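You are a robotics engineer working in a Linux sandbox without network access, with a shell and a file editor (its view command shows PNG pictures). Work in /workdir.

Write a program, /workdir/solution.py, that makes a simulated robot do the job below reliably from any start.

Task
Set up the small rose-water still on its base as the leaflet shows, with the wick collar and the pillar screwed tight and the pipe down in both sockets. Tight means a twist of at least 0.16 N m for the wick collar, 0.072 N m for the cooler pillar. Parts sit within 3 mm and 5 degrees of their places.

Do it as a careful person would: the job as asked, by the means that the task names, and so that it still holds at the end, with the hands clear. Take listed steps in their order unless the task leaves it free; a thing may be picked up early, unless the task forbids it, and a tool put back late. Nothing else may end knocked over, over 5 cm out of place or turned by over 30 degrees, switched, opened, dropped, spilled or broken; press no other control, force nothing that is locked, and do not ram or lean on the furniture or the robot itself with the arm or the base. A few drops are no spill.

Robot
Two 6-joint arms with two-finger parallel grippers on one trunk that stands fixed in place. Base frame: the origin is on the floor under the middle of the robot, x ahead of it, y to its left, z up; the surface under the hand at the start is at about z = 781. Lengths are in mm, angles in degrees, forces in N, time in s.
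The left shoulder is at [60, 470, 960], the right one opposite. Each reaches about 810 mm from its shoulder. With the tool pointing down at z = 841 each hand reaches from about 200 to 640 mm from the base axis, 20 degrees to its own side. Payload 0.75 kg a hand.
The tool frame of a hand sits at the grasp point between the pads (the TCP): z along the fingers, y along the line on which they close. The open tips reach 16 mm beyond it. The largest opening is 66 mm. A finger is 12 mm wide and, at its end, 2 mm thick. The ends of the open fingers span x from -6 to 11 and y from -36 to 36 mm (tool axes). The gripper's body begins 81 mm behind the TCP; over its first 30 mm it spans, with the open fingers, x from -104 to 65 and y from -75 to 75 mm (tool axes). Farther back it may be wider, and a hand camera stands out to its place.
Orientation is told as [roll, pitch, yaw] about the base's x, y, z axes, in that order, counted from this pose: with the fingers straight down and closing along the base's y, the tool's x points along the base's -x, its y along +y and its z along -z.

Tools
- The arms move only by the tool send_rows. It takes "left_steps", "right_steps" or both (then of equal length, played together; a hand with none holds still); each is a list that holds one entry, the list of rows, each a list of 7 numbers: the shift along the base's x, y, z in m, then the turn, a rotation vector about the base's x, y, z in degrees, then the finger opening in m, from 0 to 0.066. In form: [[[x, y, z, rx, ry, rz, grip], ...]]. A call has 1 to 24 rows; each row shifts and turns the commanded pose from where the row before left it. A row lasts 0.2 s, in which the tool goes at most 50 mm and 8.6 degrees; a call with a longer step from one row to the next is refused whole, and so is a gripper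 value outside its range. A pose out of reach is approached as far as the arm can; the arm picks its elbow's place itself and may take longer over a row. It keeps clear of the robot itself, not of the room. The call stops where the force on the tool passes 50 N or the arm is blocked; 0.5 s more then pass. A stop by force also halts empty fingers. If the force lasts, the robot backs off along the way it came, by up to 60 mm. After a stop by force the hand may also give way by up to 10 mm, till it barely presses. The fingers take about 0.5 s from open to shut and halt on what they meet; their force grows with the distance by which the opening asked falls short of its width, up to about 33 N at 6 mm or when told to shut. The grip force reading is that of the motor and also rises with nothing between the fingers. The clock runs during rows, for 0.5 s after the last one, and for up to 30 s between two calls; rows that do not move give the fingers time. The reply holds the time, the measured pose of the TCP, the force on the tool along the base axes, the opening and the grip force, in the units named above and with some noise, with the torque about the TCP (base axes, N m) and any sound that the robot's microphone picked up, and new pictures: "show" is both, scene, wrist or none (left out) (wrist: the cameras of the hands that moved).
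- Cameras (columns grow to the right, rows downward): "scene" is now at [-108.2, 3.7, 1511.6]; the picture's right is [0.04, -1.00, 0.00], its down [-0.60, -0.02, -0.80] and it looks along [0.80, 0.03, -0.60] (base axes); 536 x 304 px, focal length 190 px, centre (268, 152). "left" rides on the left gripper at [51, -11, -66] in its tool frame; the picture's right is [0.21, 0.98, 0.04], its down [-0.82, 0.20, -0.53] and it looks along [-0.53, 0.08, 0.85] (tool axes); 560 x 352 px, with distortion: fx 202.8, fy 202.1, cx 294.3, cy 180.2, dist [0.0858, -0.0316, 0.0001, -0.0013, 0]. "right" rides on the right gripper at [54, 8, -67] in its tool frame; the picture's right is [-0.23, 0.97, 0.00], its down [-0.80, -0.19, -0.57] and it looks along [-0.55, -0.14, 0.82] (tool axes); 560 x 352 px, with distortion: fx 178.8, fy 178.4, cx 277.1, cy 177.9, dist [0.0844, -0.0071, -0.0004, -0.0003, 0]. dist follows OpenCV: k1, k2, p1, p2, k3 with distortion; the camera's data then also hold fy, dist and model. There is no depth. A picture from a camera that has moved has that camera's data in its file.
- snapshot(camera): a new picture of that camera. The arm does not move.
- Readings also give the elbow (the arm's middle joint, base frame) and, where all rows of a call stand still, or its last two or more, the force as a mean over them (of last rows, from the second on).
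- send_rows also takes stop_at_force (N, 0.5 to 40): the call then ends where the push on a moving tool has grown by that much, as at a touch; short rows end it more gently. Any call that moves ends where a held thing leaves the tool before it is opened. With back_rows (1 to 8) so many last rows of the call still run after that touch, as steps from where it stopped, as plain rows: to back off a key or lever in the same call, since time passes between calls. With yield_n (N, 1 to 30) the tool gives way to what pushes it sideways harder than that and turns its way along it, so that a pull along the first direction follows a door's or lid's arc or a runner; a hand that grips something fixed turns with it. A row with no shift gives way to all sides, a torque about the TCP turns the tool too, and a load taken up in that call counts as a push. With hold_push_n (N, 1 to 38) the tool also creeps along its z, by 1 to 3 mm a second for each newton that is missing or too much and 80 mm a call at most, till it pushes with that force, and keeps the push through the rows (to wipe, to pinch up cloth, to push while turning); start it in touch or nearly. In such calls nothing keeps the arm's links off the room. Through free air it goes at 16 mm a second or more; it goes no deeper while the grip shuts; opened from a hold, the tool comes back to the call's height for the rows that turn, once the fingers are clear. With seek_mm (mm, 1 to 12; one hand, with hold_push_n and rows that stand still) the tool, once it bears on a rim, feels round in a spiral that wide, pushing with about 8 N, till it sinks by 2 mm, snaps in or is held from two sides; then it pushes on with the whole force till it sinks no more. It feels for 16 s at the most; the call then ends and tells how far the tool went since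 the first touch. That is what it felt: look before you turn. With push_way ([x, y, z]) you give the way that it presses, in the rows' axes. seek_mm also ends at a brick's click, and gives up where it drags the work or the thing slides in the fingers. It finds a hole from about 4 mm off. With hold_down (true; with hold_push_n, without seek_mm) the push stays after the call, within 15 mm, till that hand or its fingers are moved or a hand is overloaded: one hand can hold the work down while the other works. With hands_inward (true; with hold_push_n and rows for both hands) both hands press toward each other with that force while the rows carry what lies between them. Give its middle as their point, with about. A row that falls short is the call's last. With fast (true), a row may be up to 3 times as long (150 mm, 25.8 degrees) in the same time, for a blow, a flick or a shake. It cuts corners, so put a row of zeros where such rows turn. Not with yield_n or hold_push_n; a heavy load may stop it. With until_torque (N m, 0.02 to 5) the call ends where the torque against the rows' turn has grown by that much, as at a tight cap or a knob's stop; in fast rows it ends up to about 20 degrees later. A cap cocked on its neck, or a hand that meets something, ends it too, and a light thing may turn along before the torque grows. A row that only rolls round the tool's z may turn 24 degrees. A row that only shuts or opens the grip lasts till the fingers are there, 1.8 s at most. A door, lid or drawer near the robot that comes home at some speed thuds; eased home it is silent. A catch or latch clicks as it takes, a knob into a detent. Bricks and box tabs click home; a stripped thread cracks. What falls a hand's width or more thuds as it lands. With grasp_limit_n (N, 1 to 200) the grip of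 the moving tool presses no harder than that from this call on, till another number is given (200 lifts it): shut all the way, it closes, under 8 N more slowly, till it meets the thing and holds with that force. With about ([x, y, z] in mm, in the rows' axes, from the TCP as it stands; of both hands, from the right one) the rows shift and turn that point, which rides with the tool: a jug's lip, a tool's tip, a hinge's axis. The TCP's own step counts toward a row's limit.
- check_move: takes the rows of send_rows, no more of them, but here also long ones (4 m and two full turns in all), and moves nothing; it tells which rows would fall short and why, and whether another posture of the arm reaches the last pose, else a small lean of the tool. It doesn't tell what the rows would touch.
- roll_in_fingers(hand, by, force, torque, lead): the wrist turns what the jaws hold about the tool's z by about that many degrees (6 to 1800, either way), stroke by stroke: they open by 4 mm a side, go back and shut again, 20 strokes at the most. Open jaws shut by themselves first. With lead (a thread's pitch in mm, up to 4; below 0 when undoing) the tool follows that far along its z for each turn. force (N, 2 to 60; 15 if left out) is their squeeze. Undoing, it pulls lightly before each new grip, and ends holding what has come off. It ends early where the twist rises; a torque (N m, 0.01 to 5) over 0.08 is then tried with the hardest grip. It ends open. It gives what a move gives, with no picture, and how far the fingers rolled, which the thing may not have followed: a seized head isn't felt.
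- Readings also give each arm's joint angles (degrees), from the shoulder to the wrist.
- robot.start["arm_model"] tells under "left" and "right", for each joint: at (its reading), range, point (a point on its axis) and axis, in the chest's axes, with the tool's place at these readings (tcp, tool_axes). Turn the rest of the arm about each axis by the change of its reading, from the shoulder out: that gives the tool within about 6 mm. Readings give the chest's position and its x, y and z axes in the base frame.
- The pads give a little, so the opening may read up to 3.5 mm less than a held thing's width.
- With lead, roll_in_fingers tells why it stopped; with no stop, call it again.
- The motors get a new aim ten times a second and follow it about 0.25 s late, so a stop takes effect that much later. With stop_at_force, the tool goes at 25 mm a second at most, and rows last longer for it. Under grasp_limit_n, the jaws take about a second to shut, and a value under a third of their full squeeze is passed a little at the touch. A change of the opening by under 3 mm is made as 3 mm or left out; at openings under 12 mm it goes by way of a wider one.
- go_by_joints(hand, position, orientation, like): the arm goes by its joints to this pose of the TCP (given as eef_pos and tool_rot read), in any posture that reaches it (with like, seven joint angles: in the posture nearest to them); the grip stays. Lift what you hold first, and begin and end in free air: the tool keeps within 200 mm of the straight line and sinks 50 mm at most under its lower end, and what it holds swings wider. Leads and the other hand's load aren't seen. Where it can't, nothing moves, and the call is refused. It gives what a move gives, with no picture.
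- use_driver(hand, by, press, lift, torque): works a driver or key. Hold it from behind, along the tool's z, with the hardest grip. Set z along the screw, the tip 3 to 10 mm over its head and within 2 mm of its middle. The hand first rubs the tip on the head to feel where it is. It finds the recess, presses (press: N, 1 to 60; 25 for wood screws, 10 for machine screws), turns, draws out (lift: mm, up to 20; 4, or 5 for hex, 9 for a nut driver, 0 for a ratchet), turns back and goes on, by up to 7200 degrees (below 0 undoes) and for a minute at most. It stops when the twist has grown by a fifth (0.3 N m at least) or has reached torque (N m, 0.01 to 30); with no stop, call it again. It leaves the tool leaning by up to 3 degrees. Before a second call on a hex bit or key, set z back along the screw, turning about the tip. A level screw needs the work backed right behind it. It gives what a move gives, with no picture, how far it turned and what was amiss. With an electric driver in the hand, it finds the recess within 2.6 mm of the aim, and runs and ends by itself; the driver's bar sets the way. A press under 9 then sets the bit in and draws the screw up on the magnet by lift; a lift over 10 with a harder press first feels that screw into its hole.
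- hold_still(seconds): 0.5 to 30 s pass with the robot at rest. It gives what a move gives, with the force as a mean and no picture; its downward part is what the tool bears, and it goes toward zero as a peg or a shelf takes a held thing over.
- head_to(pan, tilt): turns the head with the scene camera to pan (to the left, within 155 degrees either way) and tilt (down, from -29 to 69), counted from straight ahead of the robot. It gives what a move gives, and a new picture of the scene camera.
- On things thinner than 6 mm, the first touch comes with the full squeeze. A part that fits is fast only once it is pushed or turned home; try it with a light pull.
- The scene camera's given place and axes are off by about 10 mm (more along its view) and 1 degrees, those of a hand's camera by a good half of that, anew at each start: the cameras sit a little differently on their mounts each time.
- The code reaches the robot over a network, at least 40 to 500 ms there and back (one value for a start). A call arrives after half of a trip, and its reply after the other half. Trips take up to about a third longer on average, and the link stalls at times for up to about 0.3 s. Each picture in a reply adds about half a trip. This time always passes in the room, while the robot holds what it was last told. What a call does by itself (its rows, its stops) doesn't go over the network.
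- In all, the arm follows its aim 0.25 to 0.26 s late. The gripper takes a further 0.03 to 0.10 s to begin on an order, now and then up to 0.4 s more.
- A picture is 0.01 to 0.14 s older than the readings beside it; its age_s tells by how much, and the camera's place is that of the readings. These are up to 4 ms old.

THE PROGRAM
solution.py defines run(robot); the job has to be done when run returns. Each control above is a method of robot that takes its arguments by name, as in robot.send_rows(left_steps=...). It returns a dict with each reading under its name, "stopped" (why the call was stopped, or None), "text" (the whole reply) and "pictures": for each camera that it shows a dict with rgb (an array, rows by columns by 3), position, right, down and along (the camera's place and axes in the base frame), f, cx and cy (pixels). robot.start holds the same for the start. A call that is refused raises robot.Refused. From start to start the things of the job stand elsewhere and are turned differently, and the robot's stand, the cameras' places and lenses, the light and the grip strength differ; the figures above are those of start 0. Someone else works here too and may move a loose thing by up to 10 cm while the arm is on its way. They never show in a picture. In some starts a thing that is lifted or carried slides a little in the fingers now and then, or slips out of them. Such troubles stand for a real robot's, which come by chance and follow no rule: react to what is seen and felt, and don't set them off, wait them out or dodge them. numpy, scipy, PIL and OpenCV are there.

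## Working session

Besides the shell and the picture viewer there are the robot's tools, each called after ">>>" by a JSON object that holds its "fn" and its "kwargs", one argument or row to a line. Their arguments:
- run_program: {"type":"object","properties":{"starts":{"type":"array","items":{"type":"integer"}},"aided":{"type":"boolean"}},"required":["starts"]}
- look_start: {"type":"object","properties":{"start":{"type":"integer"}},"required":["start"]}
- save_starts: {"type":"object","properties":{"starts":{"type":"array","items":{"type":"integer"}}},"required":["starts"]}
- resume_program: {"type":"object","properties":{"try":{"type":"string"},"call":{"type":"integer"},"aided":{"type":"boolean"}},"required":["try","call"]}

Start 0 reads:
time_s: 0.0
left_eef_pos: [290.3, -2.0, 1038.9]
left_tool_rot: [0.8, 0.4, 0.0]
left_contact_force: [1.5, -2.0, 1.8]
left_ft_torque: [0.07, 0.0, -0.03]
left_finger_gap: 66.0
left_grip_force: 0.0
left_joint angles: [64.0, 41.5, 0.0, 30.4, 0.1, 109.0, 63.9]
left_elbow: [167.0, 251.2, 1145.0]
right_eef_pos: [399.8, -332.1, 1044.6]
right_tool_rot: [-0.2, 0.6, 0.1]
right_contact_force: [-0.7, -0.1, -0.8]
right_ft_torque: [-0.03, 0.04, -0.01]
right_finger_gap: 66.0
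right_grip_force: 0.0
right_joint angles: [22.1, 1.8, 0.0, 90.8, 0.0, 88.0, 21.9]
right_elbow: [123.9, -443.8, 1258.0]
chest position: [-0.1, 0.0, 960.0]
chest axes: [[1.0, 0.0, 0.0], [0.0, 1.0, 0.0], [0.0, 0.0, 1.0]]
head pan, tilt: [2.1, 37.1]
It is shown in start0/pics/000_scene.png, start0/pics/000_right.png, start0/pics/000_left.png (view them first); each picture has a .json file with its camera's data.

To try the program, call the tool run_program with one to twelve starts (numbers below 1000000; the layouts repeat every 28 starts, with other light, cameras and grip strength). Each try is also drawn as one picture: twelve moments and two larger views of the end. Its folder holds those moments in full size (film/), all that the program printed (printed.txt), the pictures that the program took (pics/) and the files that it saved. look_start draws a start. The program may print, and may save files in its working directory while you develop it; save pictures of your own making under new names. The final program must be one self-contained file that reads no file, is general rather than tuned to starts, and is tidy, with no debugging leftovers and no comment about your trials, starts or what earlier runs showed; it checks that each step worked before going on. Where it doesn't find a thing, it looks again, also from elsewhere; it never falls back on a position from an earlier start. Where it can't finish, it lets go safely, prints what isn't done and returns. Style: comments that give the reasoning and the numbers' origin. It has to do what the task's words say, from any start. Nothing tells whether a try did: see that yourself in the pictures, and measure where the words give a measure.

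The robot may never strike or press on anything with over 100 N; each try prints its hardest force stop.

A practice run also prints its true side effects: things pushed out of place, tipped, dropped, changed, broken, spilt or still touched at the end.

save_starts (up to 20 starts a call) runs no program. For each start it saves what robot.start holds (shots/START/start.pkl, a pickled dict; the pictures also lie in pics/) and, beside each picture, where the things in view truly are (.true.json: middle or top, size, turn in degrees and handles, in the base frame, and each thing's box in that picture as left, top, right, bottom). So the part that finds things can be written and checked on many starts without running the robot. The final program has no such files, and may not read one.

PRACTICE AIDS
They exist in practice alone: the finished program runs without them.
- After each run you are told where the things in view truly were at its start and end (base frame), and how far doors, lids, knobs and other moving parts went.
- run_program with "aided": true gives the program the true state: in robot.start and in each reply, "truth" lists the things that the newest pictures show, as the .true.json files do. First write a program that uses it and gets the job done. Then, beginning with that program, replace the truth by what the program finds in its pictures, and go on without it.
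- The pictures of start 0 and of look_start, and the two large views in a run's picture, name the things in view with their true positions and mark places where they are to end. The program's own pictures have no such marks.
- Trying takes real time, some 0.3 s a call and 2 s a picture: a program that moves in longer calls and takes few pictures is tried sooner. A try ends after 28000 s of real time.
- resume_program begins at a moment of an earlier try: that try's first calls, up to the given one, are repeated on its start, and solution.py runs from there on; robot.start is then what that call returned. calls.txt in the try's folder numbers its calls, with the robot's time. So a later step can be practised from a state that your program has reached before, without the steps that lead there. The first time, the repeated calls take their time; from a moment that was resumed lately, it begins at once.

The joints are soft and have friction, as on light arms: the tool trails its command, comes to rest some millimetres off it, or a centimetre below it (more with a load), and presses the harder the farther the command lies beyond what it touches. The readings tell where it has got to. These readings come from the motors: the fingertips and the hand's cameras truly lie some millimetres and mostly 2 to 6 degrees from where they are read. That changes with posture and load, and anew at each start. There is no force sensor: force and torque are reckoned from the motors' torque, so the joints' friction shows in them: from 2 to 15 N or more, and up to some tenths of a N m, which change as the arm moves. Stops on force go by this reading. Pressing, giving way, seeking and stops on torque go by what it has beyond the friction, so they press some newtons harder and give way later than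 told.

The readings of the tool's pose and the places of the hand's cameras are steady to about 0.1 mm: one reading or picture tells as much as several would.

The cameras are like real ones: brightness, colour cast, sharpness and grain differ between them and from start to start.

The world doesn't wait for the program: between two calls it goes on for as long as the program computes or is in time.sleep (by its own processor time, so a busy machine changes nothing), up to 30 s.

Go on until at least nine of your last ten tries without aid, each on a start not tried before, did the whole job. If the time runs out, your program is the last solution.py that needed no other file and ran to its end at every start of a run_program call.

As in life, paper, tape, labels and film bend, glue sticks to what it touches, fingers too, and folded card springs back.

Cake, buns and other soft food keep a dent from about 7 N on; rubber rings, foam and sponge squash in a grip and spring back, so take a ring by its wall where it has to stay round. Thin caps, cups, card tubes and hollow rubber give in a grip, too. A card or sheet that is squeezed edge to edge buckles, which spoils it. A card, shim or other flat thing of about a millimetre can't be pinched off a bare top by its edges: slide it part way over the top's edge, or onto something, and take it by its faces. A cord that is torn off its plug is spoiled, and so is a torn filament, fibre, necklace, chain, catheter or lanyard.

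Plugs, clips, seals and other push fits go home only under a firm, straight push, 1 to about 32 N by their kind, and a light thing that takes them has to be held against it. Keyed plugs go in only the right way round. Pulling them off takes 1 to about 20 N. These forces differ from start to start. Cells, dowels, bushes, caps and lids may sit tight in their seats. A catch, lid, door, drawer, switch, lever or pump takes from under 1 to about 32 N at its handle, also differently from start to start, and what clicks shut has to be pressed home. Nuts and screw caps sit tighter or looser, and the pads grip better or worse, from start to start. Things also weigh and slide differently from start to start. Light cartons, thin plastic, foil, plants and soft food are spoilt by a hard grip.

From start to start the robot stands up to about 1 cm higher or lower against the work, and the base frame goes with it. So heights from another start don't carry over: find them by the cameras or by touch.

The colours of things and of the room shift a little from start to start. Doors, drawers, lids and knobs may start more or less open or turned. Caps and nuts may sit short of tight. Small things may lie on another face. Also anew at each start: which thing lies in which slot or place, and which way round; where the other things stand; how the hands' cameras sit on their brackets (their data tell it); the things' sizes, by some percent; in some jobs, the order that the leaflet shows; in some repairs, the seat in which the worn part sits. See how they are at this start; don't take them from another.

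```bash
cd /workdir && ls -laR . | head -50 && cat start0/pics/*.json && nproc && python3 -c "import cv2, scipy, numpy; print(cv2.__version__, scipy.__version__, numpy.__version__)"
```

```text
.:
total 16
drwxr-xr-x  4 agent agent 4096 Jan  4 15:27 .
drwxr-xr-x 22 root  root  4096 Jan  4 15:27 ..
drwxr-xr-x  2 agent agent 4096 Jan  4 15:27 pics
drwxr-xr-x  3 agent agent 4096 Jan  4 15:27 start0

./pics:
total 8
drwxr-xr-x 2 agent agent 4096 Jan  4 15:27 .
drwxr-xr-x 4 agent agent 4096 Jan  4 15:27 ..

./start0:
total 12
drwxr-xr-x 3 agent agent 4096 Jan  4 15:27 .
drwxr-xr-x 4 agent agent 4096 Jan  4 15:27 ..
drwxr-xr-x 2 agent agent 4096 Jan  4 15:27 pics

./start0/pics:
total 932
drwxr-xr-x 2 agent agent   4096 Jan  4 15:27 .
drwxr-xr-x 3 agent agent   4096 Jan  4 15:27 ..
-rw-r--r-- 1 agent agent    274 Jan  1  1970 000_left.json
-rw-r--r-- 1 agent agent 275634 Jan  1  1970 000_left.png
-rw-r--r-- 1 agent agent    278 Jan  1  1970 000_right.json
-rw-r--r-- 1 agent agent 332862 Jan  1  1970 000_right.png
-rw-r--r-- 1 agent agent    194 Jan  1  1970 000_scene.json
-rw-r--r-- 1 agent agent 317953 Jan  1  1970 000_scene.png
{"position": [240.0, -13.5, 1104.5], "right": [-0.2154, 0.9762, -0.0258], "down": [0.8248, 0.196, 0.5304], "along": [0.5229, 0.093, -0.8474], "f": 202.8, "cx": 294.3, "cy": 180.2, "fy": 202.1, "dist": [0.0858, -0.0316, 0.0001, -0.0013, 0], "model": "radial", "age_s": 0.019}{"position": [346.0, -323.8, 1111.0], "right": [0.2297, 0.9732, -0.0073], "down": [0.8049, -0.1856, 0.5636], "along": [0.5471, -0.1354, -0.826], "f": 178.8, "cx": 277.1, "cy": 177.9, "fy": 178.4, "dist": [0.0844, -0.0071, -0.0004, -0.0003, 0], "model": "radial", "age_s": 0.024}{"position": [-108.2, 3.7, 1511.6], "right": [0.037, -0.9993, 0.0], "down": [-0.6025, -0.0223, -0.7978], "along":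 [0.7973, 0.0295, -0.6029], "f": 190.4, "cx": 268.0, "cy": 152.0, "age_s": 0.042}2
4.12.0 1.16.1 2.3.5
```

View /workdir/start0/pics/000_scene.png

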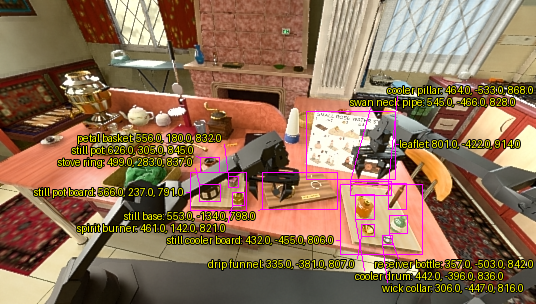

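View /workdir/start0/pics/000_right.png

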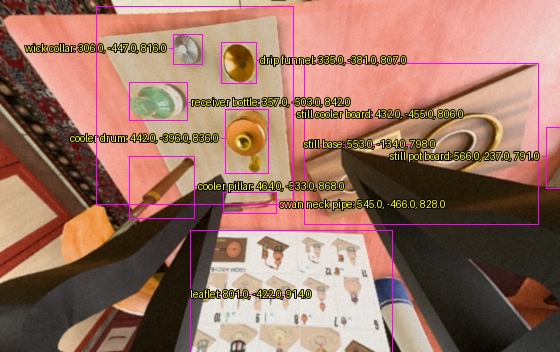

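View /workdir/start0/pics/000_left.png

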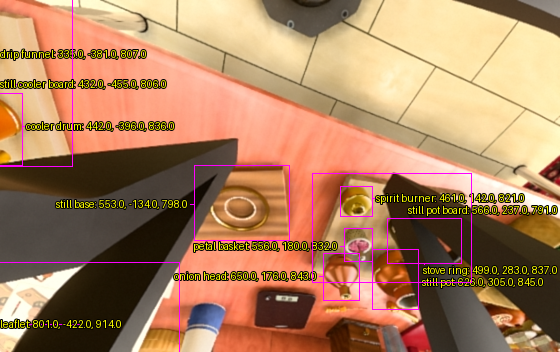

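>>> {"fn": "save_starts", "kwargs": {
  "starts": [0,1,2,3,4,5,6,7,8,9,10,11,12,13,14,15,16,17,18,19]
}}

```text
shots/0: start.pkl, pics/000_scene.true.json, pics/000_right.true.json, pics/000_left.true.json
shots/1: start.pkl, pics/000_scene.true.json, pics/000_right.true.json, pics/000_left.true.json
shots/2: start.pkl, pics/000_scene.true.json, pics/000_right.true.json, pics/000_left.true.json
shots/3: start.pkl, pics/000_scene.true.json, pics/000_right.true.json, pics/000_left.true.json
shots/4: start.pkl, pics/000_scene.true.json, pics/000_right.true.json, pics/000_left.true.json
shots/5: start.pkl, pics/000_scene.true.json, pics/000_right.true.json, pics/000_left.true.json
shots/6: start.pkl, pics/000_scene.true.json, pics/000_right.true.json, pics/000_left.true.json
shots/7: start.pkl, pics/000_scene.true.json, pics/000_right.true.json, pics/000_left.true.json
shots/8: start.pkl, pics/000_scene.true.json, pics/000_right.true.json, pics/000_left.true.json
shots/9: start.pkl, pics/000_scene.true.json, pics/000_right.true.json, pics/000_left.true.json
shots/10: start.pkl, pics/000_scene.true.json, pics/000_right.true.json, pics/000_left.true.json
shots/11: start.pkl, pics/000_scene.true.json, pics/000_right.true.json, pics/000_left.true.json
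shots/12: start.pkl, pics/000_scene.true.json, pics/000_right.true.json, pics/000_left.true.json
shots/13: start.pkl, pics/000_scene.true.json, pics/000_right.true.json, pics/000_left.true.json
shots/14: start.pkl, pics/000_scene.true.json, pics/000_right.true.json, pics/000_left.true.json
shots/15: start.pkl, pics/000_scene.true.json, pics/000_right.true.json, pics/000_left.true.json
shots/16: start.pkl, pics/000_scene.true.json, pics/000_right.true.json, pics/000_left.true.json
shots/17: start.pkl, pics/000_scene.true.json, pics/000_right.true.json, pics/000_left.true.json
shots/18: start.pkl, pics/000_scene.true.json, pics/000_right.true.json, pics/000_left.true.json
shots/19: start.pkl, pics/000_scene.true.json, pics/000_right.true.json, pics/000_left.true.json
```

>>> {"fn": "look_start", "kwargs": {
  "start": 1
}}

```text
time_s: 0.0
left_eef_pos: [348.2, 66.7, 1037.0]
left_tool_rot: [0.7, 0.5, -0.1]
left_contact_force: [-1.2, 0.7, -0.2]
left_ft_torque: [-0.09, -0.02, 0.0]
left_finger_gap: 66.1
left_grip_force: 0.1
left_joint angles: [54.5, 30.3, 0.0, 50.6, 0.0, 100.0, 54.4]
left_elbow: [178.3, 305.1, 1189.1]
right_eef_pos: [301.7, -185.2, 1104.2]
right_tool_rot: [-0.4, 0.4, 0.1]
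right_contact_force: [1.6, 0.0, 0.0]
right_ft_torque: [0.01, 0.06, 0.02]
right_finger_gap: 66.1
right_grip_force: 0.0
right_joint angles: [49.7, 3.9, 0.0, 76.8, 0.1, 100.0, 49.5]
right_elbow: [112.0, -409.0, 1254.9]
chest position: [0.1, 0.0, 960.1]
chest axes: [[1.0, -0.0001, 0.0], [0.0001, 1.0, 0.0], [0.0, 0.0, 1.0]]
head pan, tilt: [4.0, 51.2]
pictures: runs/002_start1/pics/000_scene.png, runs/002_start1/pics/000_right.png, runs/002_start1/pics/000_left.png
```

```bash
cd /workdir && cat shots/0/pics/000_scene.true.json; echo; python3 -c "
import pickle
d=pickle.load(open('shots/0/start.pkl','rb'))
for k,v in d.items():
    if k=='pictures':
        for c,p in v.items(): print(c,{a:(b if a!='rgb' else b.shape) for a,b in p.items()})
    else: print(k,v)
"
```

```text
{"time_s": 0.0, "things": [{"name": "still base", "centre": [553.0, -134.0, 798.0], "size": [327.0, 168.0, 34.0], "yaw": -75.0, "tilt": 0, "foot_top_z": [781.0, 815.0], "box": [262, 172, 337, 209]}, {"name": "spirit burner", "centre": [461.0, 142.0, 821.0], "size": [52.0, 52.0, 38.0], "yaw": -94.0, "tilt": 0, "foot_top_z": [802.0, 839.0], "box": [232, 192, 244, 205]}, {"name": "stove ring", "centre": [499.0, 283.0, 837.0], "size": [101.0, 101.0, 71.0], "yaw": 21.0, "tilt": 0, "foot_top_z": [802.0, 873.0], "box": [199, 184, 220, 201]}, {"name": "still pot", "centre": [626.0, 305.0, 845.0], "size": [115.0, 115.0, 87.0], "yaw": -37.0, "tilt": 0, "foot_top_z": [802.0, 889.0], "box": [200, 157, 219, 172]}, {"name": "petal basket", "centre": [556.0, 180.0, 832.0], "size": [49.0, 49.0, 61.0], "yaw": -39.0, "tilt": 0, "foot_top_z": [802.0, 863.0], "box": [228, 176, 238, 187]}, {"name": "onion head", "centre": [650.0, 176.0, 843.0], "size": [79.0, 79.0, 83.0], "yaw": 152.0, "tilt": 0, "foot_top_z": [802.0, 885.0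]}, {"name": "receiver bottle", "centre": [357.0, -503.0, 842.0], "size": [42.0, 42.0, 77.0], "yaw": -156.0, "tilt": 0, "foot_top_z": [803.0, 880.0], "box": [389, 215, 407, 233]}, {"name": "drip funnel", "centre": [335.0, -381.0, 807.0], "size": [44.0, 42.0, 41.0], "yaw": -140.0, "tilt": 0, "foot_top_z": [787.0, 828.0], "box": [361, 224, 374, 236]}, {"name": "cooler drum", "centre": [442.0, -396.0, 836.0], "size": [57.0, 96.0, 89.0], "yaw": -96.0, "tilt": 0, "foot_top_z": [791.0, 880.0], "box": [355, 194, 374, 219]}, {"name": "swan neck pipe", "centre": [545.0, -466.0, 828.0], "size": [182.0, 19.0, 85.0], "yaw": -96.0, "tilt": 0, "foot_top_z": [785.0, 870.0], "box": [350, 181, 391, 195]}, {"name": "wick collar", "centre": [306.0, -447.0, 816.0], "size": [31.0, 30.0, 27.0], "yaw": 9.0, "tilt": 0, "foot_top_z": [803.0, 830.0], "box": [382, 235, 392, 244]}, {"name": "cooler pillar", "centre": [464.0, -533.0, 868.0], "size": [18.0, 18.0, 166.0], "yaw": 101.0, "tilt": 0, "foot_top_z": [785.0, 952.0], "box": [388, 183, 406, 209]}, {"name": "still cooler board", "centre": [432.0, -455.0, 806.0], "size": [238.0, 297.0, 50.0], "yaw": -96.0, "tilt": 0, "foot_top_z": [781.0, 831.0], "box": [340, 184, 422, 254]}, {"name": "still pot board", "centre": [566.0, 237.0, 791.0], "size": [223.0, 290.0, 21.0], "yaw": -89.0, "tilt": 0, "foot_top_z": [781.0, 802.0], "box": [190, 172, 246, 210]}, {"name": "leaflet", "centre": [801.0, -422.0, 914.0], "size": [420.0, 193.0, 265.0], "yaw": -103.0, "tilt": 0, "foot_top_z": [781.0, 1047.0], "box": [306, 111, 395, 179]}]}
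stopped None
text time_s: 0.0
left_eef_pos: [290.3, -2.0, 1038.9]
left_tool_rot: [0.8, 0.4, 0.0]
left_contact_force: [1.5, -2.0, 1.8]
left_ft_torque: [0.07, 0.0, -0.03]
left_finger_gap: 66.0
left_grip_force: 0.0
left_joint angles: [64.0, 41.5, 0.0, 30.4, 0.1, 109.0, 63.9]
left_elbow: [167.0, 251.2, 1145.0]
right_eef_pos: [399.8, -332.1, 1044.6]
right_tool_rot: [-0.2, 0.6, 0.1]
right_contact_force: [-0.7, -0.1, -0.8]
right_ft_torque: [-0.03, 0.04, -0.01]
right_finger_gap: 66.0
right_grip_force: 0.0
right_joint angles: [22.1, 1.8, 0.0, 90.8, 0.0, 88.0, 21.9]
right_elbow: [123.9, -443.8, 1258.0]
chest position: [-0.1, 0.0, 960.0]
chest axes: [[1.0, 0.0, 0.0], [0.0, 1.0, 0.0], [0.0, 0.0, 1.0]]
head pan, tilt: [2.1, 37.1]
time_s 0.0
left_eef_pos [290.3, -2.0, 1038.9]
left_tool_rot [0.8, 0.4, 0.0]
left_contact_force [1.5, -2.0, 1.8]
left_ft_torque [0.07, 0.0, -0.03]
left_finger_gap 66.0
left_grip_force 0.0
left_joint angles [64.0, 41.5, 0.0, 30.4, 0.1, 109.0, 63.9]
left_elbow [167.0, 251.2, 1145.0]
right_eef_pos [399.8, -332.1, 1044.6]
right_tool_rot [-0.2, 0.6, 0.1]
right_contact_force [-0.7, -0.1, -0.8]
right_ft_torque [-0.03, 0.04, -0.01]
right_finger_gap 66.0
right_grip_force 0.0
right_joint angles [22.1, 1.8, 0.0, 90.8, 0.0, 88.0, 21.9]
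right_elbow [123.9, -443.8, 1258.0]
chest position [-0.1, 0.0, 960.0]
chest axes [[1.0, 0.0, 0.0], [0.0, 1.0, 0.0], [0.0, 0.0, 1.0]]
head pan, tilt [2.1, 37.1]
scene {'position': array([-108.2,    3.7, 1511.6]), 'right': array([ 0.037 , -0.9993,  0.    ]), 'down': array([-0.6025, -0.0223, -0.7978]), 'along': array([ 0.7973,  0.0295, -0.6029]), 'f': 190.4, 'cx': 268.0, 'cy': 152.0, 'age_s': 0.042, 'rgb': (304, 536, 3)}
right {'position': array([ 346. , -323.8, 1111. ]), 'right': array([ 0.2297,  0.9732, -0.0073]), 'down': array([ 0.8049, -0.1856,  0.5636]), 'along': array([ 0.5471, -0.1354, -0.826 ]), 'f': 178.8, 'cx': 277.1, 'cy': 177.9, 'fy': 178.4, 'dist': array([ 0.0844, -0.0071, -0.0004, -0.0003,  0.    ]), 'model': 'radial', 'age_s': 0.024, 'rgb': (352, 560, 3)}
left {'position': array([ 240. ,  -13.5, 1104.5]), 'right': array([-0.2154,  0.9762, -0.0258]), 'down': array([0.8248, 0.196 , 0.5304]), 'along': array([ 0.5229,  0.093 , -0.8474]), 'f': 202.8, 'cx': 294.3, 'cy': 180.2, 'fy': 202.1, 'dist': array([ 0.0858, -0.0316,  0.0001, -0.0013,  0.    ]), 'model': 'radial', 'age_s': 0.019, 'rgb': (352, 560, 3)}
arm_model {'left': {'at': [63.97, 41.45, 0.0, 30.42, 0.06, 109.04, 63.92], 'range': [[-175.0, 175.0], [-104.0, 70.0], [0.0, 0.0], [2.0, 178.0], [-175.0, 175.0], [-105.0, 126.0], [-175.0, 175.0]], 'point': [[60.0, 470.0, -48.0], [60.0, 470.0, 0.0], [60.0, 470.0, 0.0], [166.7, 251.4, 185.4], [250.2, 80.6, 247.6], [291.9, -4.8, 278.7], [291.0, -3.3, 174.0]], 'axis': [[0.0, 0.0, -1.0], [0.8986, 0.4389, 0.0], [0.0, 0.0, 0.0], [0.8986, 0.4389, 0.0], [-0.4171, 0.854, -0.3111], [0.8987, 0.4386, -0.001], [0.0079, -0.014, 0.9999]], 'slides': [False, False, False, False, False, False, False], 'tcp': [290.4, -2.0, 79.0], 'tool_axes': [[-1.0, 0.0003, 0.0071], [0.0004, 0.9999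, 0.014], [-0.0071, 0.014, -0.9999]]}, 'right': {'at': [22.09, 1.82, 0.0, 90.78, 0.02, 88.04, 21.94], 'range': [[-175.0, 175.0], [-104.0, 70.0], [0.0, 0.0], [2.0, 178.0], [-175.0, 175.0], [-105.0, 126.0], [-175.0, 175.0]], 'point': [[60.0, -470.0, -48.1], [60.0, -470.0, 0.0], [60.0, -470.0, 0.0], [124.0, -444.0, 298.0], [309.1, -368.9, 288.9], [401.7, -331.3, 284.4], [400.6, -331.7, 179.6]], 'axis': [[0.0, 0.0, 1.0], [-0.3761, 0.9266, 0.0], [0.0, 0.0, 0.0], [-0.3761, 0.9266, 0.0], [0.9256, 0.3757, -0.0453], [-0.3761, 0.9266, 0.0003], [-0.0104, -0.0039, -0.9999]], 'slides': [False, False, False, False, False, False, False], 'tcp': [399.7, -332.1, 84.6], 'tool_axes': [[-1.0, -0.0017, 0.0096], [-0.0018, 1.0, -0.0039], [-0.0096, -0.0039, -0.9999]]}}
```

>>> {"fn": "save_starts", "kwargs": {
  "starts": [20,21,22,23,24,25,26,27]
}}

```text
shots/20: start.pkl, pics/000_scene.true.json, pics/000_right.true.json, pics/000_left.true.json
shots/21: start.pkl, pics/000_scene.true.json, pics/000_right.true.json, pics/000_left.true.json
shots/22: start.pkl, pics/000_scene.true.json, pics/000_right.true.json, pics/000_left.true.json
shots/23: start.pkl, pics/000_scene.true.json, pics/000_right.true.json, pics/000_left.true.json
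shots/24: start.pkl, pics/000_scene.true.json, pics/000_right.true.json, pics/000_left.true.json
shots/25: start.pkl, pics/000_scene.true.json, pics/000_right.true.json, pics/000_left.true.json
shots/26: start.pkl, pics/000_scene.true.json, pics/000_right.true.json, pics/000_left.true.json
shots/27: start.pkl, pics/000_scene.true.json, pics/000_right.true.json, pics/000_left.true.json
```

View /workdir/runs/002_start1/pics/000_scene.png

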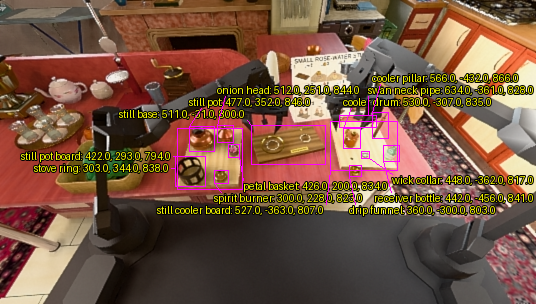

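```bash
cd /workdir && mkdir -p dev && cat > dev/tab.py <<'EOF'
import json,glob,numpy as np,pickle
def truth(s):
    T={}
    for c in ['scene','left','right']:
        for t in json.load(open(f'/workdir/shots/{s}/pics/000_{c}.true.json'))['things']:
            T[t['name']]=t
    return T
if __name__=='__main__':
    names=list(truth(0))
    for n in names:
        print(n)
        for s in range(28):
            T=truth(s)
            if n not in T: print('  ',s,'--'); continue
            t=T[n]
            b=T.get('still pot board') if n in('spirit burner','stove ring','still pot','petal basket','onion head') else T.get('still cooler board')
            rel=''
            if b and 'board' not in n and n not in('leaflet','still base'):
                a=np.radians(b['yaw']); d=np.array(t['centre'])-b['centre']
                rel=(round(d[0]*np.cos(a)+d[1]*np.sin(a)),round(-d[0]*np.sin(a)+d[1]*np.cos(a)),(t['yaw']-b['yaw']+180)%360-180, t['foot_top_z'][0]-b['foot_top_z'][0])
            print('  ',s,t['centre'],t['size'],t['yaw'],t['tilt'],t['foot_top_z'],rel,{k:v for k,v in t.items() if k not in('name','centre','size','yaw','tilt','foot_top_z','box')})
EOF
python3 dev/tab.py | sed 's/\.0//g' > dev/tab.txt; grep -A28 -E "still base|board|leaflet" dev/tab.txt
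```

```text
still base
   0 [553, -134, 798] [327, 168, 34] -75 0 [781, 815]  {}
   1 [511, -31, 800] [307, 158, 32] -71 0 [784, 815]  {}
   2 [571, 68, 794] [313, 161, 32] -64 0 [778, 810]  {}
   3 [518, 74, 803] [317, 163, 33] -101 0 [786, 819]  {}
   4 [480, -91, 792] [313, 161, 32] -88 0 [776, 808]  {}
   5 [547, 42, 795] [329, 170, 34] -99 0 [778, 812]  {}
   6 [566, -28, 790] [305, 157, 31] -103 0 [774, 806]  {}
   7 [515, -14, 795] [323, 166, 33] -83 0 [778, 811]  {}
   8 [479, 27, 806] [312, 161, 32] -95 0 [790, 822]  {}
   9 [588, 7, 790] [308, 159, 32] -71 0 [774, 806]  {}
   10 [518, 142, 795] [323, 166, 33] -111 0 [778, 812]  {}
   11 [464, 2, 791] [314, 162, 32] -65 0 [775, 807]  {}
   12 [581, -40, 800] [329, 169, 34] -82 0 [783, 817]  {}
   13 [564, 122, 805] [323, 166, 33] -86 0 [788, 822]  {}
   14 [509, 107, 803] [311, 160, 32] -80 0 [787, 819]  {}
   15 [534, -13, 789] [328, 169, 34] -83 0 [772, 806]  {}
   16 [547, 23, 804] [322, 166, 33] -91 0 [787, 821]  {}
   17 [471, -28, 805] [324, 167, 33] -85 0 [789, 822]  {}
   18 [466, 12, 791] [319, 164, 33] 96 0 [774, 807]  {}
   19 [556, -14, 794] [318, 164, 33] -66 0 [778, 810]  {}
   20 [553, 84, 802] [312, 161, 32] -69 0 [786, 818]  {}
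   21 [478, -86, 797] [330, 170, 34] -81 0 [780, 814]  {}
   22 [593, -71, 801] [311, 160, 32] -93 0 [785, 817]  {}
   23 [570, -91, 797] [314, 162, 32] -101 0 [781, 813]  {}
   24 [510, -21, 791] [324, 167, 33] -107 0 [774, 808]  {}
   25 [542, 38, 806] [321, 165, 33] -77 0 [789, 823]  {}
   26 [596, -31, 797] [311, 160, 32] -106 0 [781, 813]  {}
   27 [502, 45, 800] [317, 163, 33] -84 0 [784, 817]  {}
--
still cooler board
   0 [432, -455, 806] [238, 297, 50] -96 0 [781, 831]  {}
   1 [527, -363, 807] [223, 279, 47] -89 0 [784, 830]  {}
   2 [467, 374, 802] [228, 285, 47] -70 0 [778, 826]  {}
   3 [513, -267, 811] [230, 288, 48] -85 0 [786, 835]  {}
   4 [439, 294, 799] [227, 284, 47] 90 0 [776, 823]  {}
   5 [550, -294, 803] [239, 299, 50] -84 0 [778, 827]  {}
   6 [527, -327, 797] [222, 277, 46] -98 0 [774, 821]  {}
   7 [480, -348, 802] [235, 293, 49] -91 0 [778, 827]  {}
   8 [464, -290, 814] [227, 283, 47] -86 0 [790, 837]  {}
   9 --
   10 [521, -201, 803] [235, 293, 49] -85 0 [778, 827]  {}
   11 [446, -312, 798] [229, 286, 48] -92 0 [775, 822]  {}
   12 [477, -366, 808] [239, 299, 50] -117 0 [783, 833]  {}
   13 [542, -211, 813] [235, 294, 49] -99 0 [788, 837]  {}
   14 [497, -212, 811] [226, 283, 47] -92 0 [787, 835]  {}
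   15 [493, -335, 797] [238, 298, 50] -97 0 [772, 821]  {}
   16 [491, 399, 812] [234, 293, 49] 125 0 [787, 836]  {}
   17 --
   18 [485, -318, 798] [232, 290, 48] -96 0 [774, 822]  {}
   19 [557, -332, 802] [232, 289, 48] -79 0 [777, 826]  {}
   20 [618, -267, 809] [227, 284, 47] -81 0 [786, 833]  {}
   21 [431, 213, 805] [240, 300, 50] 98 0 [780, 830]  {}
   22 [468, -380, 808] [226, 282, 47] -101 0 [785, 832]  {}
   23 [497, -425, 805] [229, 286, 48] -100 0 [781, 829]  {}
   24 [518, 375, 799] [236, 295, 49] 102 0 [775, 824]  {}
   25 [484, -278, 814] [234, 292, 49] -88 0 [789, 838]  {}
   26 [508, -332, 805] [226, 283, 47] -100 0 [781, 828]  {}
   27 [518, -273, 808] [230, 288, 48] -83 0 [784, 832]  {}
still pot board
   0 [566, 237, 791] [223, 290, 21] -89 0 [781, 802]  {}
   1 [422, 293, 794] [239, 316, 21] -84 0 [784, 805]  {}
   2 [604, -255, 789] [248, 296, 22] -79 0 [778, 800]  {}
   3 [425, 411, 797] [258, 281, 21] -81 0 [786, 807]  {}
   4 --
   5 [470, 403, 789] [252, 312, 23] -91 0 [778, 801]  {}
   6 --
   7 --
   8 [490, 362, 801] [254, 283, 22] -95 0 [790, 812]  {}
   9 [484, 329, 785] [255, 320, 22] -83 0 [774, 796]  {}
   10 --
   11 [454, 345, 786] [234, 283, 22] -81 0 [775, 797]  {}
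   12 --
   13 [480, 434, 800] [238, 297, 23] -86 0 [788, 811]  {}
   14 [475, 433, 799] [253, 278, 22] -86 0 [787, 810]  {}
   15 [454, 306, 782] [253, 311, 20] -83 0 [772, 792]  {}
   16 --
   17 [446, -349, 800] [228, 294, 23] 85 0 [789, 812]  {}
   18 [468, 364, 785] [242, 306, 21] -66 0 [774, 795]  {}
   19 [479, 356, 788] [241, 313, 21] -71 0 [777, 798]  {}
   20 [462, 409, 797] [249, 296, 22] -61 0 [786, 808]  {}
   21 [493, -422, 791] [223, 289, 22] -179 0 [780, 801]  {}
   22 --
   23 --
   24 [413, -352, 786] [224, 295, 24] 83 0 [774, 798]  {}
   25 [508, 396, 801] [231, 293, 23] -115 0 [789, 812]  {}
   26 [615, 329, 792] [246, 321, 22] -101 0 [781, 804]  {}
   27 [483, 345, 795] [227, 309, 23] -82 0 [784, 807]  {}
leaflet
   0 [801, -422, 914] [420, 193, 265] -103 0 [781, 1047]  {}
   1 --
   2 --
   3 --
   4 --
   5 --
   6 --
   7 --
   8 --
   9 --
   10 --
   11 [771, -277, 907] [420, 193, 265] -87 0 [775, 1040]  {}
   12 --
   13 --
   14 --
   15 --
   16 --
   17 --
   18 --
   19 --
   20 --
   21 --
   22 --
   23 [800, -361, 914] [420, 193, 265] -96 0 [781, 1046]  {}
   24 --
   25 --
   26 --
   27 --
```

```bash
cd /workdir && for n in "spirit burner" "stove ring" "^still pot$" "petal" "onion" "receiver" "drip" "cooler drum" "swan" "wick" "cooler pillar"; do grep -A9 -E "$n" dev/tab.txt; done
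```

```text
spirit burner
   0 [461, 142, 821] [52, 52, 38] -94 0 [802, 839] (93, -107, -5, 21) {}
   1 [300, 228, 823] [48, 48, 35] -106 0 [805, 840] (52, -128, -22, 21) {}
   2 [604, -314, 818] [49, 49, 36] -12 0 [800, 836] (58, -11, 67, 22) {}
   3 [329, 317, 826] [50, 50, 36] 108 0 [807, 844] (78, -110, -171, 21) {}
   4 [550, -336, 815] [49, 49, 36] -103 0 [797, 833]  {}
   5 [342, 310, 820] [52, 52, 38] 140 0 [801, 839] (95, -126, -129, 23) {}
   6 [508, 302, 813] [48, 48, 35] -50 0 [796, 831]  {}
   7 [385, 233, 818] [51, 51, 37] -12 0 [800, 837]  {}
   8 [478, 292, 830] [49, 49, 36] 14 0 [812, 848] (71, -6, 109, 22) {}
stove ring
   0 [499, 283, 837] [101, 101, 71] 21 0 [802, 873] (-47, -66, 110, 21) {}
   1 [303, 344, 838] [95, 95, 67] 100 0 [805, 872] (-63, -113, -176, 21) {}
   2 [530, -200, 834] [97, 97, 68] 151 0 [800, 868] (-68, -62, -130, 22) {}
   3 [322, 475, 842] [98, 98, 69] -101 0 [807, 877] (-79, -92, -20, 21) {}
   4 [408, -427, 832] [97, 97, 68] -142 0 [797, 866]  {}
   5 [359, 478, 837] [102, 102, 72] -167 0 [801, 873] (-73, -112, -76, 23) {}
   6 [646, 446, 829] [94, 94, 66] -171 0 [796, 862]  {}
   7 [434, 374, 835] [100, 100, 70] 147 0 [800, 870]  {}
   8 [417, 407, 846] [96, 96, 68] 56 0 [812, 880] (-38, -77, 151, 22) {}
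still pot
   0 [626, 305, 845] [115, 115, 87] -37 0 [802, 889] (-67, 61, 52, 21) {}
   1 [477, 352, 846] [108, 108, 82] -1 0 [805, 887] (-53, 61, 83, 21) {}
   2 [666, -171, 842] [110, 110, 83] -112 0 [800, 884] (-71, 77, -33, 22) {}
   3 [511, 462, 850] [111, 111, 85] -154 0 [807, 892] (-37, 93, -73, 21) {}
   4 [559, -432, 839] [110, 110, 83] 57 0 [797, 881]  {}
   5 [542, 445, 845] [116, 116, 88] -93 0 [801, 889] (-43, 71, -2, 23) {}
   6 [488, 430, 836] [107, 107, 81] 29 0 [796, 877]  {}
   7 [553, 399, 843] [113, 113, 86] 126 0 [800, 886]  {}
   8 [565, 419, 853] [110, 110, 83] 109 0 [812, 895] (-63, 70, -156, 22) {}
petal basket
   0 [556, 180, 832] [49, 49, 61] -39 0 [802, 863] (57, -11, 50, 21) {}
   1 [426, 200, 834] [46, 46, 58] 100 0 [805, 863] (93, -6, -176, 21) {}
   2 [526, -329, 829] [47, 47, 59] 129 0 [800, 859] (58, -91, -152, 22) {}
   3 [400, 316, 837] [48, 48, 60] -62 0 [807, 867] (90, -40, 19, 21) {}
   4 [483, -323, 827] [47, 47, 59] -38 0 [797, 856]  {}
   5 [459, 298, 832] [49, 49, 62] 125 0 [801, 863] (105, -9, -144, 23) {}
   6 [571, 302, 824] [46, 46, 57] -148 0 [796, 853]  {}
   7 [464, 267, 830] [48, 48, 61] -61 0 [800, 860]  {}
   8 [369, 291, 841] [47, 47, 59] -80 0 [812, 870] (81, -114, 15, 22) {}
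onion head
   0 [650, 176, 843] [79, 79, 83] 152 0 [802, 885] (62, 83, -119, 21) {}
   1 [512, 251, 844] [74, 74, 78] 154 0 [805, 883] (51, 85, -122, 21) {}
   2 [681, -325, 840] [76, 76, 80] 4 0 [800, 880] (83, 62, 83, 22) {}
   3 [513, 323, 848] [77, 77, 81] -49 0 [807, 888] (101, 73, 32, 21) {}
   4 [360, -309, 837] [76, 76, 80] 102 0 [797, 877]  {}
   5 [561, 308, 843] [80, 80, 84] 43 0 [801, 885] (93, 93, 134, 23) {}
   6 [677, 305, 834] [74, 74, 78] -71 0 [796, 873]  {}
   7 [598, 248, 841] [78, 78, 82] -161 0 [800, 882]  {}
   8 [552, 295, 852] [76, 76, 79] -122 0 [812, 891] (61, 68, -27, 22) {}
receiver bottle
   0 [357, -503, 842] [42, 42, 77] -156 0 [803, 880] (56, -70, -60, 22) {}
   1 [442, -456, 841] [39, 39, 73] 112 0 [804, 877] (92, -87, -159, 20) {}
   2 [393, 261, 836] [40, 40, 74] -83 0 [799, 873] (81, -108, -13, 21) {}
   3 [439, -326, 845] [40, 40, 75] 3 0 [808, 883] (52, -79, 88, 22) {}
   4 [503, 375, 833] [40, 40, 74] 62 0 [796, 870] (81, -64, -28, 20) {}
   5 [484, -381, 838] [42, 42, 78] -144 0 [800, 877] (80, -75, -60, 22) {}
   6 [424, -401, 831] [39, 39, 72] 71 0 [795, 867] (88, -92, 169, 21) {}
   7 [392, -406, 838] [41, 41, 76] 159 0 [799, 876] (60, -87, -110, 21) {}
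   8 [374, -349, 848] [40, 40, 74] 177 0 [811, 884] (53, -94, -97, 21) {}
drip funnel
   0 [335, -381, 807] [44, 42, 41] -140 0 [787, 828] (-63, -104, -44, 6) {}
   1 [360, -300, 803] [41, 39, 38] 148 0 [784, 822] (-66, -166, -123, 0) {}
   2 [420, -253, 791] [42, 40, 39] 21 63 [759, 824] (573, -259, 91, -19) {}
   3 [339, -228, 800] [43, 41, 39] -7 63 [767, 832] (-54, -170, 78, -19) {}
   4 [290, -352, 795] [42, 40, 39] -54 0 [776, 814] (-646, 149, -144, 0) {}
   5 [370, -247, 791] [44, 42, 41] -37 63 [758, 825] (-66, -174, 47, -20) {}
   6 [356, -292, 787] [41, 39, 38] 41 62 [756, 819] (-11, -174, 139, -18) {}
   7 [378, -283, 804] [43, 41, 40] 130 0 [784, 824] (-63, -103, -139, 6) {}
   8 [296, -216, 809] [42, 40, 39] -153 0 [790, 829] (-86, -162, -67, 0) {}
cooler drum
   0 [442, -396, 836] [57, 96, 89] -96 0 [791, 880] (-60, 4, 0, 10) {}
   1 [530, -307, 835] [54, 90, 84] -84 0 [793, 877] (-56, 4, 5, 9) {}
   2 [451, 429, 830] [55, 92, 85] -70 0 [788, 873] (-57, 4, 0, 10) {}
   3 [513, -210, 839] [56, 93, 86] -85 0 [796, 883] (-57, 5, 0, 10) {}
   4 [434, 237, 828] [55, 92, 85] 90 0 [785, 870] (-57, 5, 0, 9) {}
   5 [548, -234, 832] [58, 97, 90] -84 0 [788, 877] (-60, 4, 0, 10) {}
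   6 [540, -272, 825] [54, 90, 83] -98 0 [784, 867] (-56, 5, 0, 10) {}
   7 [485, -289, 832] [57, 95, 88] -93 0 [788, 876] (-59, 4, -2, 10) {}
   8 [464, -233, 842] [55, 92, 85] -86 0 [799, 884] (-57, 4, 0, 9) {}
swan neck pipe
   0 [545, -466, 828] [182, 19, 85] -96 0 [785, 870] (-1, 114, 0, 4) {}
   1 [634, -361, 828] [171, 18, 80] -89 0 [787, 868] (0, 107, 0, 3) {}
   2 [569, 410, 823] [175, 18, 81] -70 0 [782, 864] (1, 108, 0, 4) {}
   3 [623, -258, 832] [177, 18, 82] -85 0 [790, 873] (1, 110, 0, 4) {}
   4 [330, 295, 820] [174, 18, 81] 90 0 [779, 861] (1, 109, 0, 3) {}
   5 [664, -283, 824] [184, 19, 85] -84 0 [782, 867] (1, 115, 0, 4) {}
   6 [632, -342, 818] [170, 18, 79] -98 0 [778, 858] (0, 106, 0, 4) {}
   7 [592, -349, 824] [180, 19, 84] -91 0 [782, 866] (-1, 112, 0, 4) {}
   8 [572, -282, 834] [174, 18, 81] -86 0 [794, 875] (0, 108, 0, 4) {}
wick collar
   0 [306, -447, 816] [31, 30, 27] 9 0 [803, 830] (5, -126, 105, 22) {}
   1 [448, -362, 817] [29, 28, 25] -113 0 [804, 829] (-2, -79, -24, 20) {}
   2 [380, 325, 812] [29, 28, 26] -8 0 [799, 825] (16, -99, 62, 21) {}
   3 [402, -268, 821] [30, 29, 26] 73 0 [808, 834] (-9, -111, 158, 22) {}
   4 [517, 281, 809] [29, 28, 26] 126 0 [796, 822] (-13, -78, 36, 20) {}
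   5 [431, -335, 813] [31, 30, 27] 160 0 [800, 826] (28, -123, -116, 22) {}
   6 [446, -319, 807] [29, 28, 25] -108 0 [795, 820] (3, -81, -10, 21) {}
   7 [357, -338, 813] [30, 29, 26] 42 0 [799, 826] (-8, -123, 133, 21) {}
   8 [370, -288, 823] [29, 28, 25] 94 0 [811, 836] (-9, -94, -180, 21) {}
cooler pillar
   0 [464, -533, 868] [18, 18, 166] 101 0 [785, 952] (74, 40, -163, 4) {}
   1 [566, -432, 866] [17, 17, 156] 123 0 [788, 944] (70, 38, -148, 4) {}
   2 [526, 319, 862] [17, 17, 159] -92 0 [782, 941] (72, 37, -22, 4) {}
   3 [558, -336, 871] [18, 18, 161] 45 0 [790, 952] (73, 39, 130, 4) {}
   4 [401, 365, 859] [17, 17, 159] 98 0 [779, 938] (71, 38, 8, 3) {}
   5 [597, -365, 865] [18, 18, 168] -54 0 [782, 949] (76, 39, 30, 4) {}
   6 [554, -400, 856] [17, 17, 155] 57 0 [778, 933] (69, 37, 155, 4) {}
   7 [518, -422, 864] [18, 18, 164] -9 0 [782, 946] (73, 39, 82, 4) {}
   8 [507, -358, 873] [17, 17, 159] 8 0 [794, 952] (71, 38, 94, 4) {}
```

```bash
cd /workdir && grep -A28 "drip" dev/tab.txt; ls shots/0/pics; cat > dev/mont.py <<'EOF'
import sys,cv2,numpy as np
def mont(files,out,cols=3,scale=1.0,labels=None):
    ims=[cv2.imread(f) if isinstance(f,str) else f for f in files]
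    ims=[cv2.resize(i,None,fx=scale,fy=scale,interpolation=cv2.INTER_CUBIC if scale>1 else cv2.INTER_AREA) for i in ims]
    h=max(i.shape[0] for i in ims); w=max(i.shape[1] for i in ims)
    rows=(len(ims)+cols-1)//cols
    M=np.zeros((rows*h,cols*w,3),np.uint8)
    for k,i in enumerate(ims):
        i=i.copy()
        lab=labels[k] if labels else (files[k].split('/')[-1] if isinstance(files[k],str) else str(k))
        cv2.putText(i,str(lab),(3,14),0,0.5,(0,0,0),3);cv2.putText(i,str(lab),(3,14),0,0.5,(0,255,255),1)
        M[k//cols*h:k//cols*h+i.shape[0],k%cols*w:k%cols*w+i.shape[1]]=i
    cv2.imwrite(out,M)
if __name__=='__main__':
    mont(sys.argv[4:],sys.argv[1],int(sys.argv[2]),float(sys.argv[3]))
EOF
python3 - <<'EOF'
import sys; sys.path.insert(0,'/workdir/dev')
from mont import mont
mont([f'/workdir/shots/{s}/pics/000_scene.png' for s in range(12)],'/workdir/dev/m1.png',3,1.2,list(range(12)))
mont([f'/workdir/shots/{s}/pics/000_scene.png' for s in range(12,28)],'/workdir/dev/m2.png',4,0.95,list(range(12,28)))
EOF
```

```text
drip funnel
   0 [335, -381, 807] [44, 42, 41] -140 0 [787, 828] (-63, -104, -44, 6) {}
   1 [360, -300, 803] [41, 39, 38] 148 0 [784, 822] (-66, -166, -123, 0) {}
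   2 [420, -253, 791] [42, 40, 39] 21 63 [759, 824] (573, -259, 91, -19) {}
   3 [339, -228, 800] [43, 41, 39] -7 63 [767, 832] (-54, -170, 78, -19) {}
   4 [290, -352, 795] [42, 40, 39] -54 0 [776, 814] (-646, 149, -144, 0) {}
   5 [370, -247, 791] [44, 42, 41] -37 63 [758, 825] (-66, -174, 47, -20) {}
   6 [356, -292, 787] [41, 39, 38] 41 62 [756, 819] (-11, -174, 139, -18) {}
   7 [378, -283, 804] [43, 41, 40] 130 0 [784, 824] (-63, -103, -139, 6) {}
   8 [296, -216, 809] [42, 40, 39] -153 0 [790, 829] (-86, -162, -67, 0) {}
   9 [493, -310, 799] [42, 39, 38] 69 0 [779, 818]  {}
   10 [342, -123, 798] [43, 41, 40] 141 0 [778, 818] (-93, -172, -134, 0) {}
   11 [348, -247, 800] [42, 40, 39] -99 0 [780, 819] (-62, -100, -7, 5) {}
   12 [337, -272, 803] [44, 42, 41] -106 0 [783, 824] (-20, -167, 11, 0) {}
   13 [450, -132, 814] [43, 41, 40] 85 0 [794, 834] (-64, -103, -176, 6) {}
   14 [328, -161, 807] [42, 40, 39] -13 0 [787, 826] (-45, -171, 79, 0) {}
   15 [320, -273, 786] [44, 42, 41] 77 63 [752, 819] (-40, -179, 174, -20) {}
   16 [411, -262, 807] [43, 41, 40] -79 0 [787, 827] (-496, 445, 156, 0) {}
   17 [712, 256, 802] [44, 41, 40] -40 63 [769, 836]  {}
   18 [325, -251, 787] [43, 41, 40] -175 62 [753, 822] (-50, -166, -79, -21) {}
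   19 [446, -289, 803] [43, 41, 40] -132 0 [783, 823] (-63, -101, -53, 6) {}
   20 [510, -221, 811] [42, 40, 39] -78 0 [791, 830] (-62, -99, 3, 5) {}
   21 [329, -385, 800] [44, 42, 41] 158 0 [780, 821] (-578, 184, 60, 0) {}
   22 [321, -322, 804] [42, 40, 39] -64 0 [785, 823] (-29, -155, 37, 0) {}
   23 [410, -346, 806] [42, 40, 39] -135 0 [787, 826] (-63, -99, -35, 6) {}
   24 [632, 335, 801] [44, 41, 40] -65 0 [780, 821] (-63, -103, -167, 5) {}
   25 [380, -218, 815] [43, 41, 40] -87 0 [795, 835] (-64, -102, 1, 6) {}
   26 [354, -227, 800] [42, 40, 39] 30 0 [781, 820] (-77, -170, 130, 0) {}
   27 [411, -222, 809] [43, 41, 39] -125 0 [790, 829] (-64, -100, -42, 6) {}
000_left.json
000_left.png
000_left.true.json
000_right.json
000_right.png
000_right.true.json
000_scene.json
000_scene.png
000_scene.true.json
```

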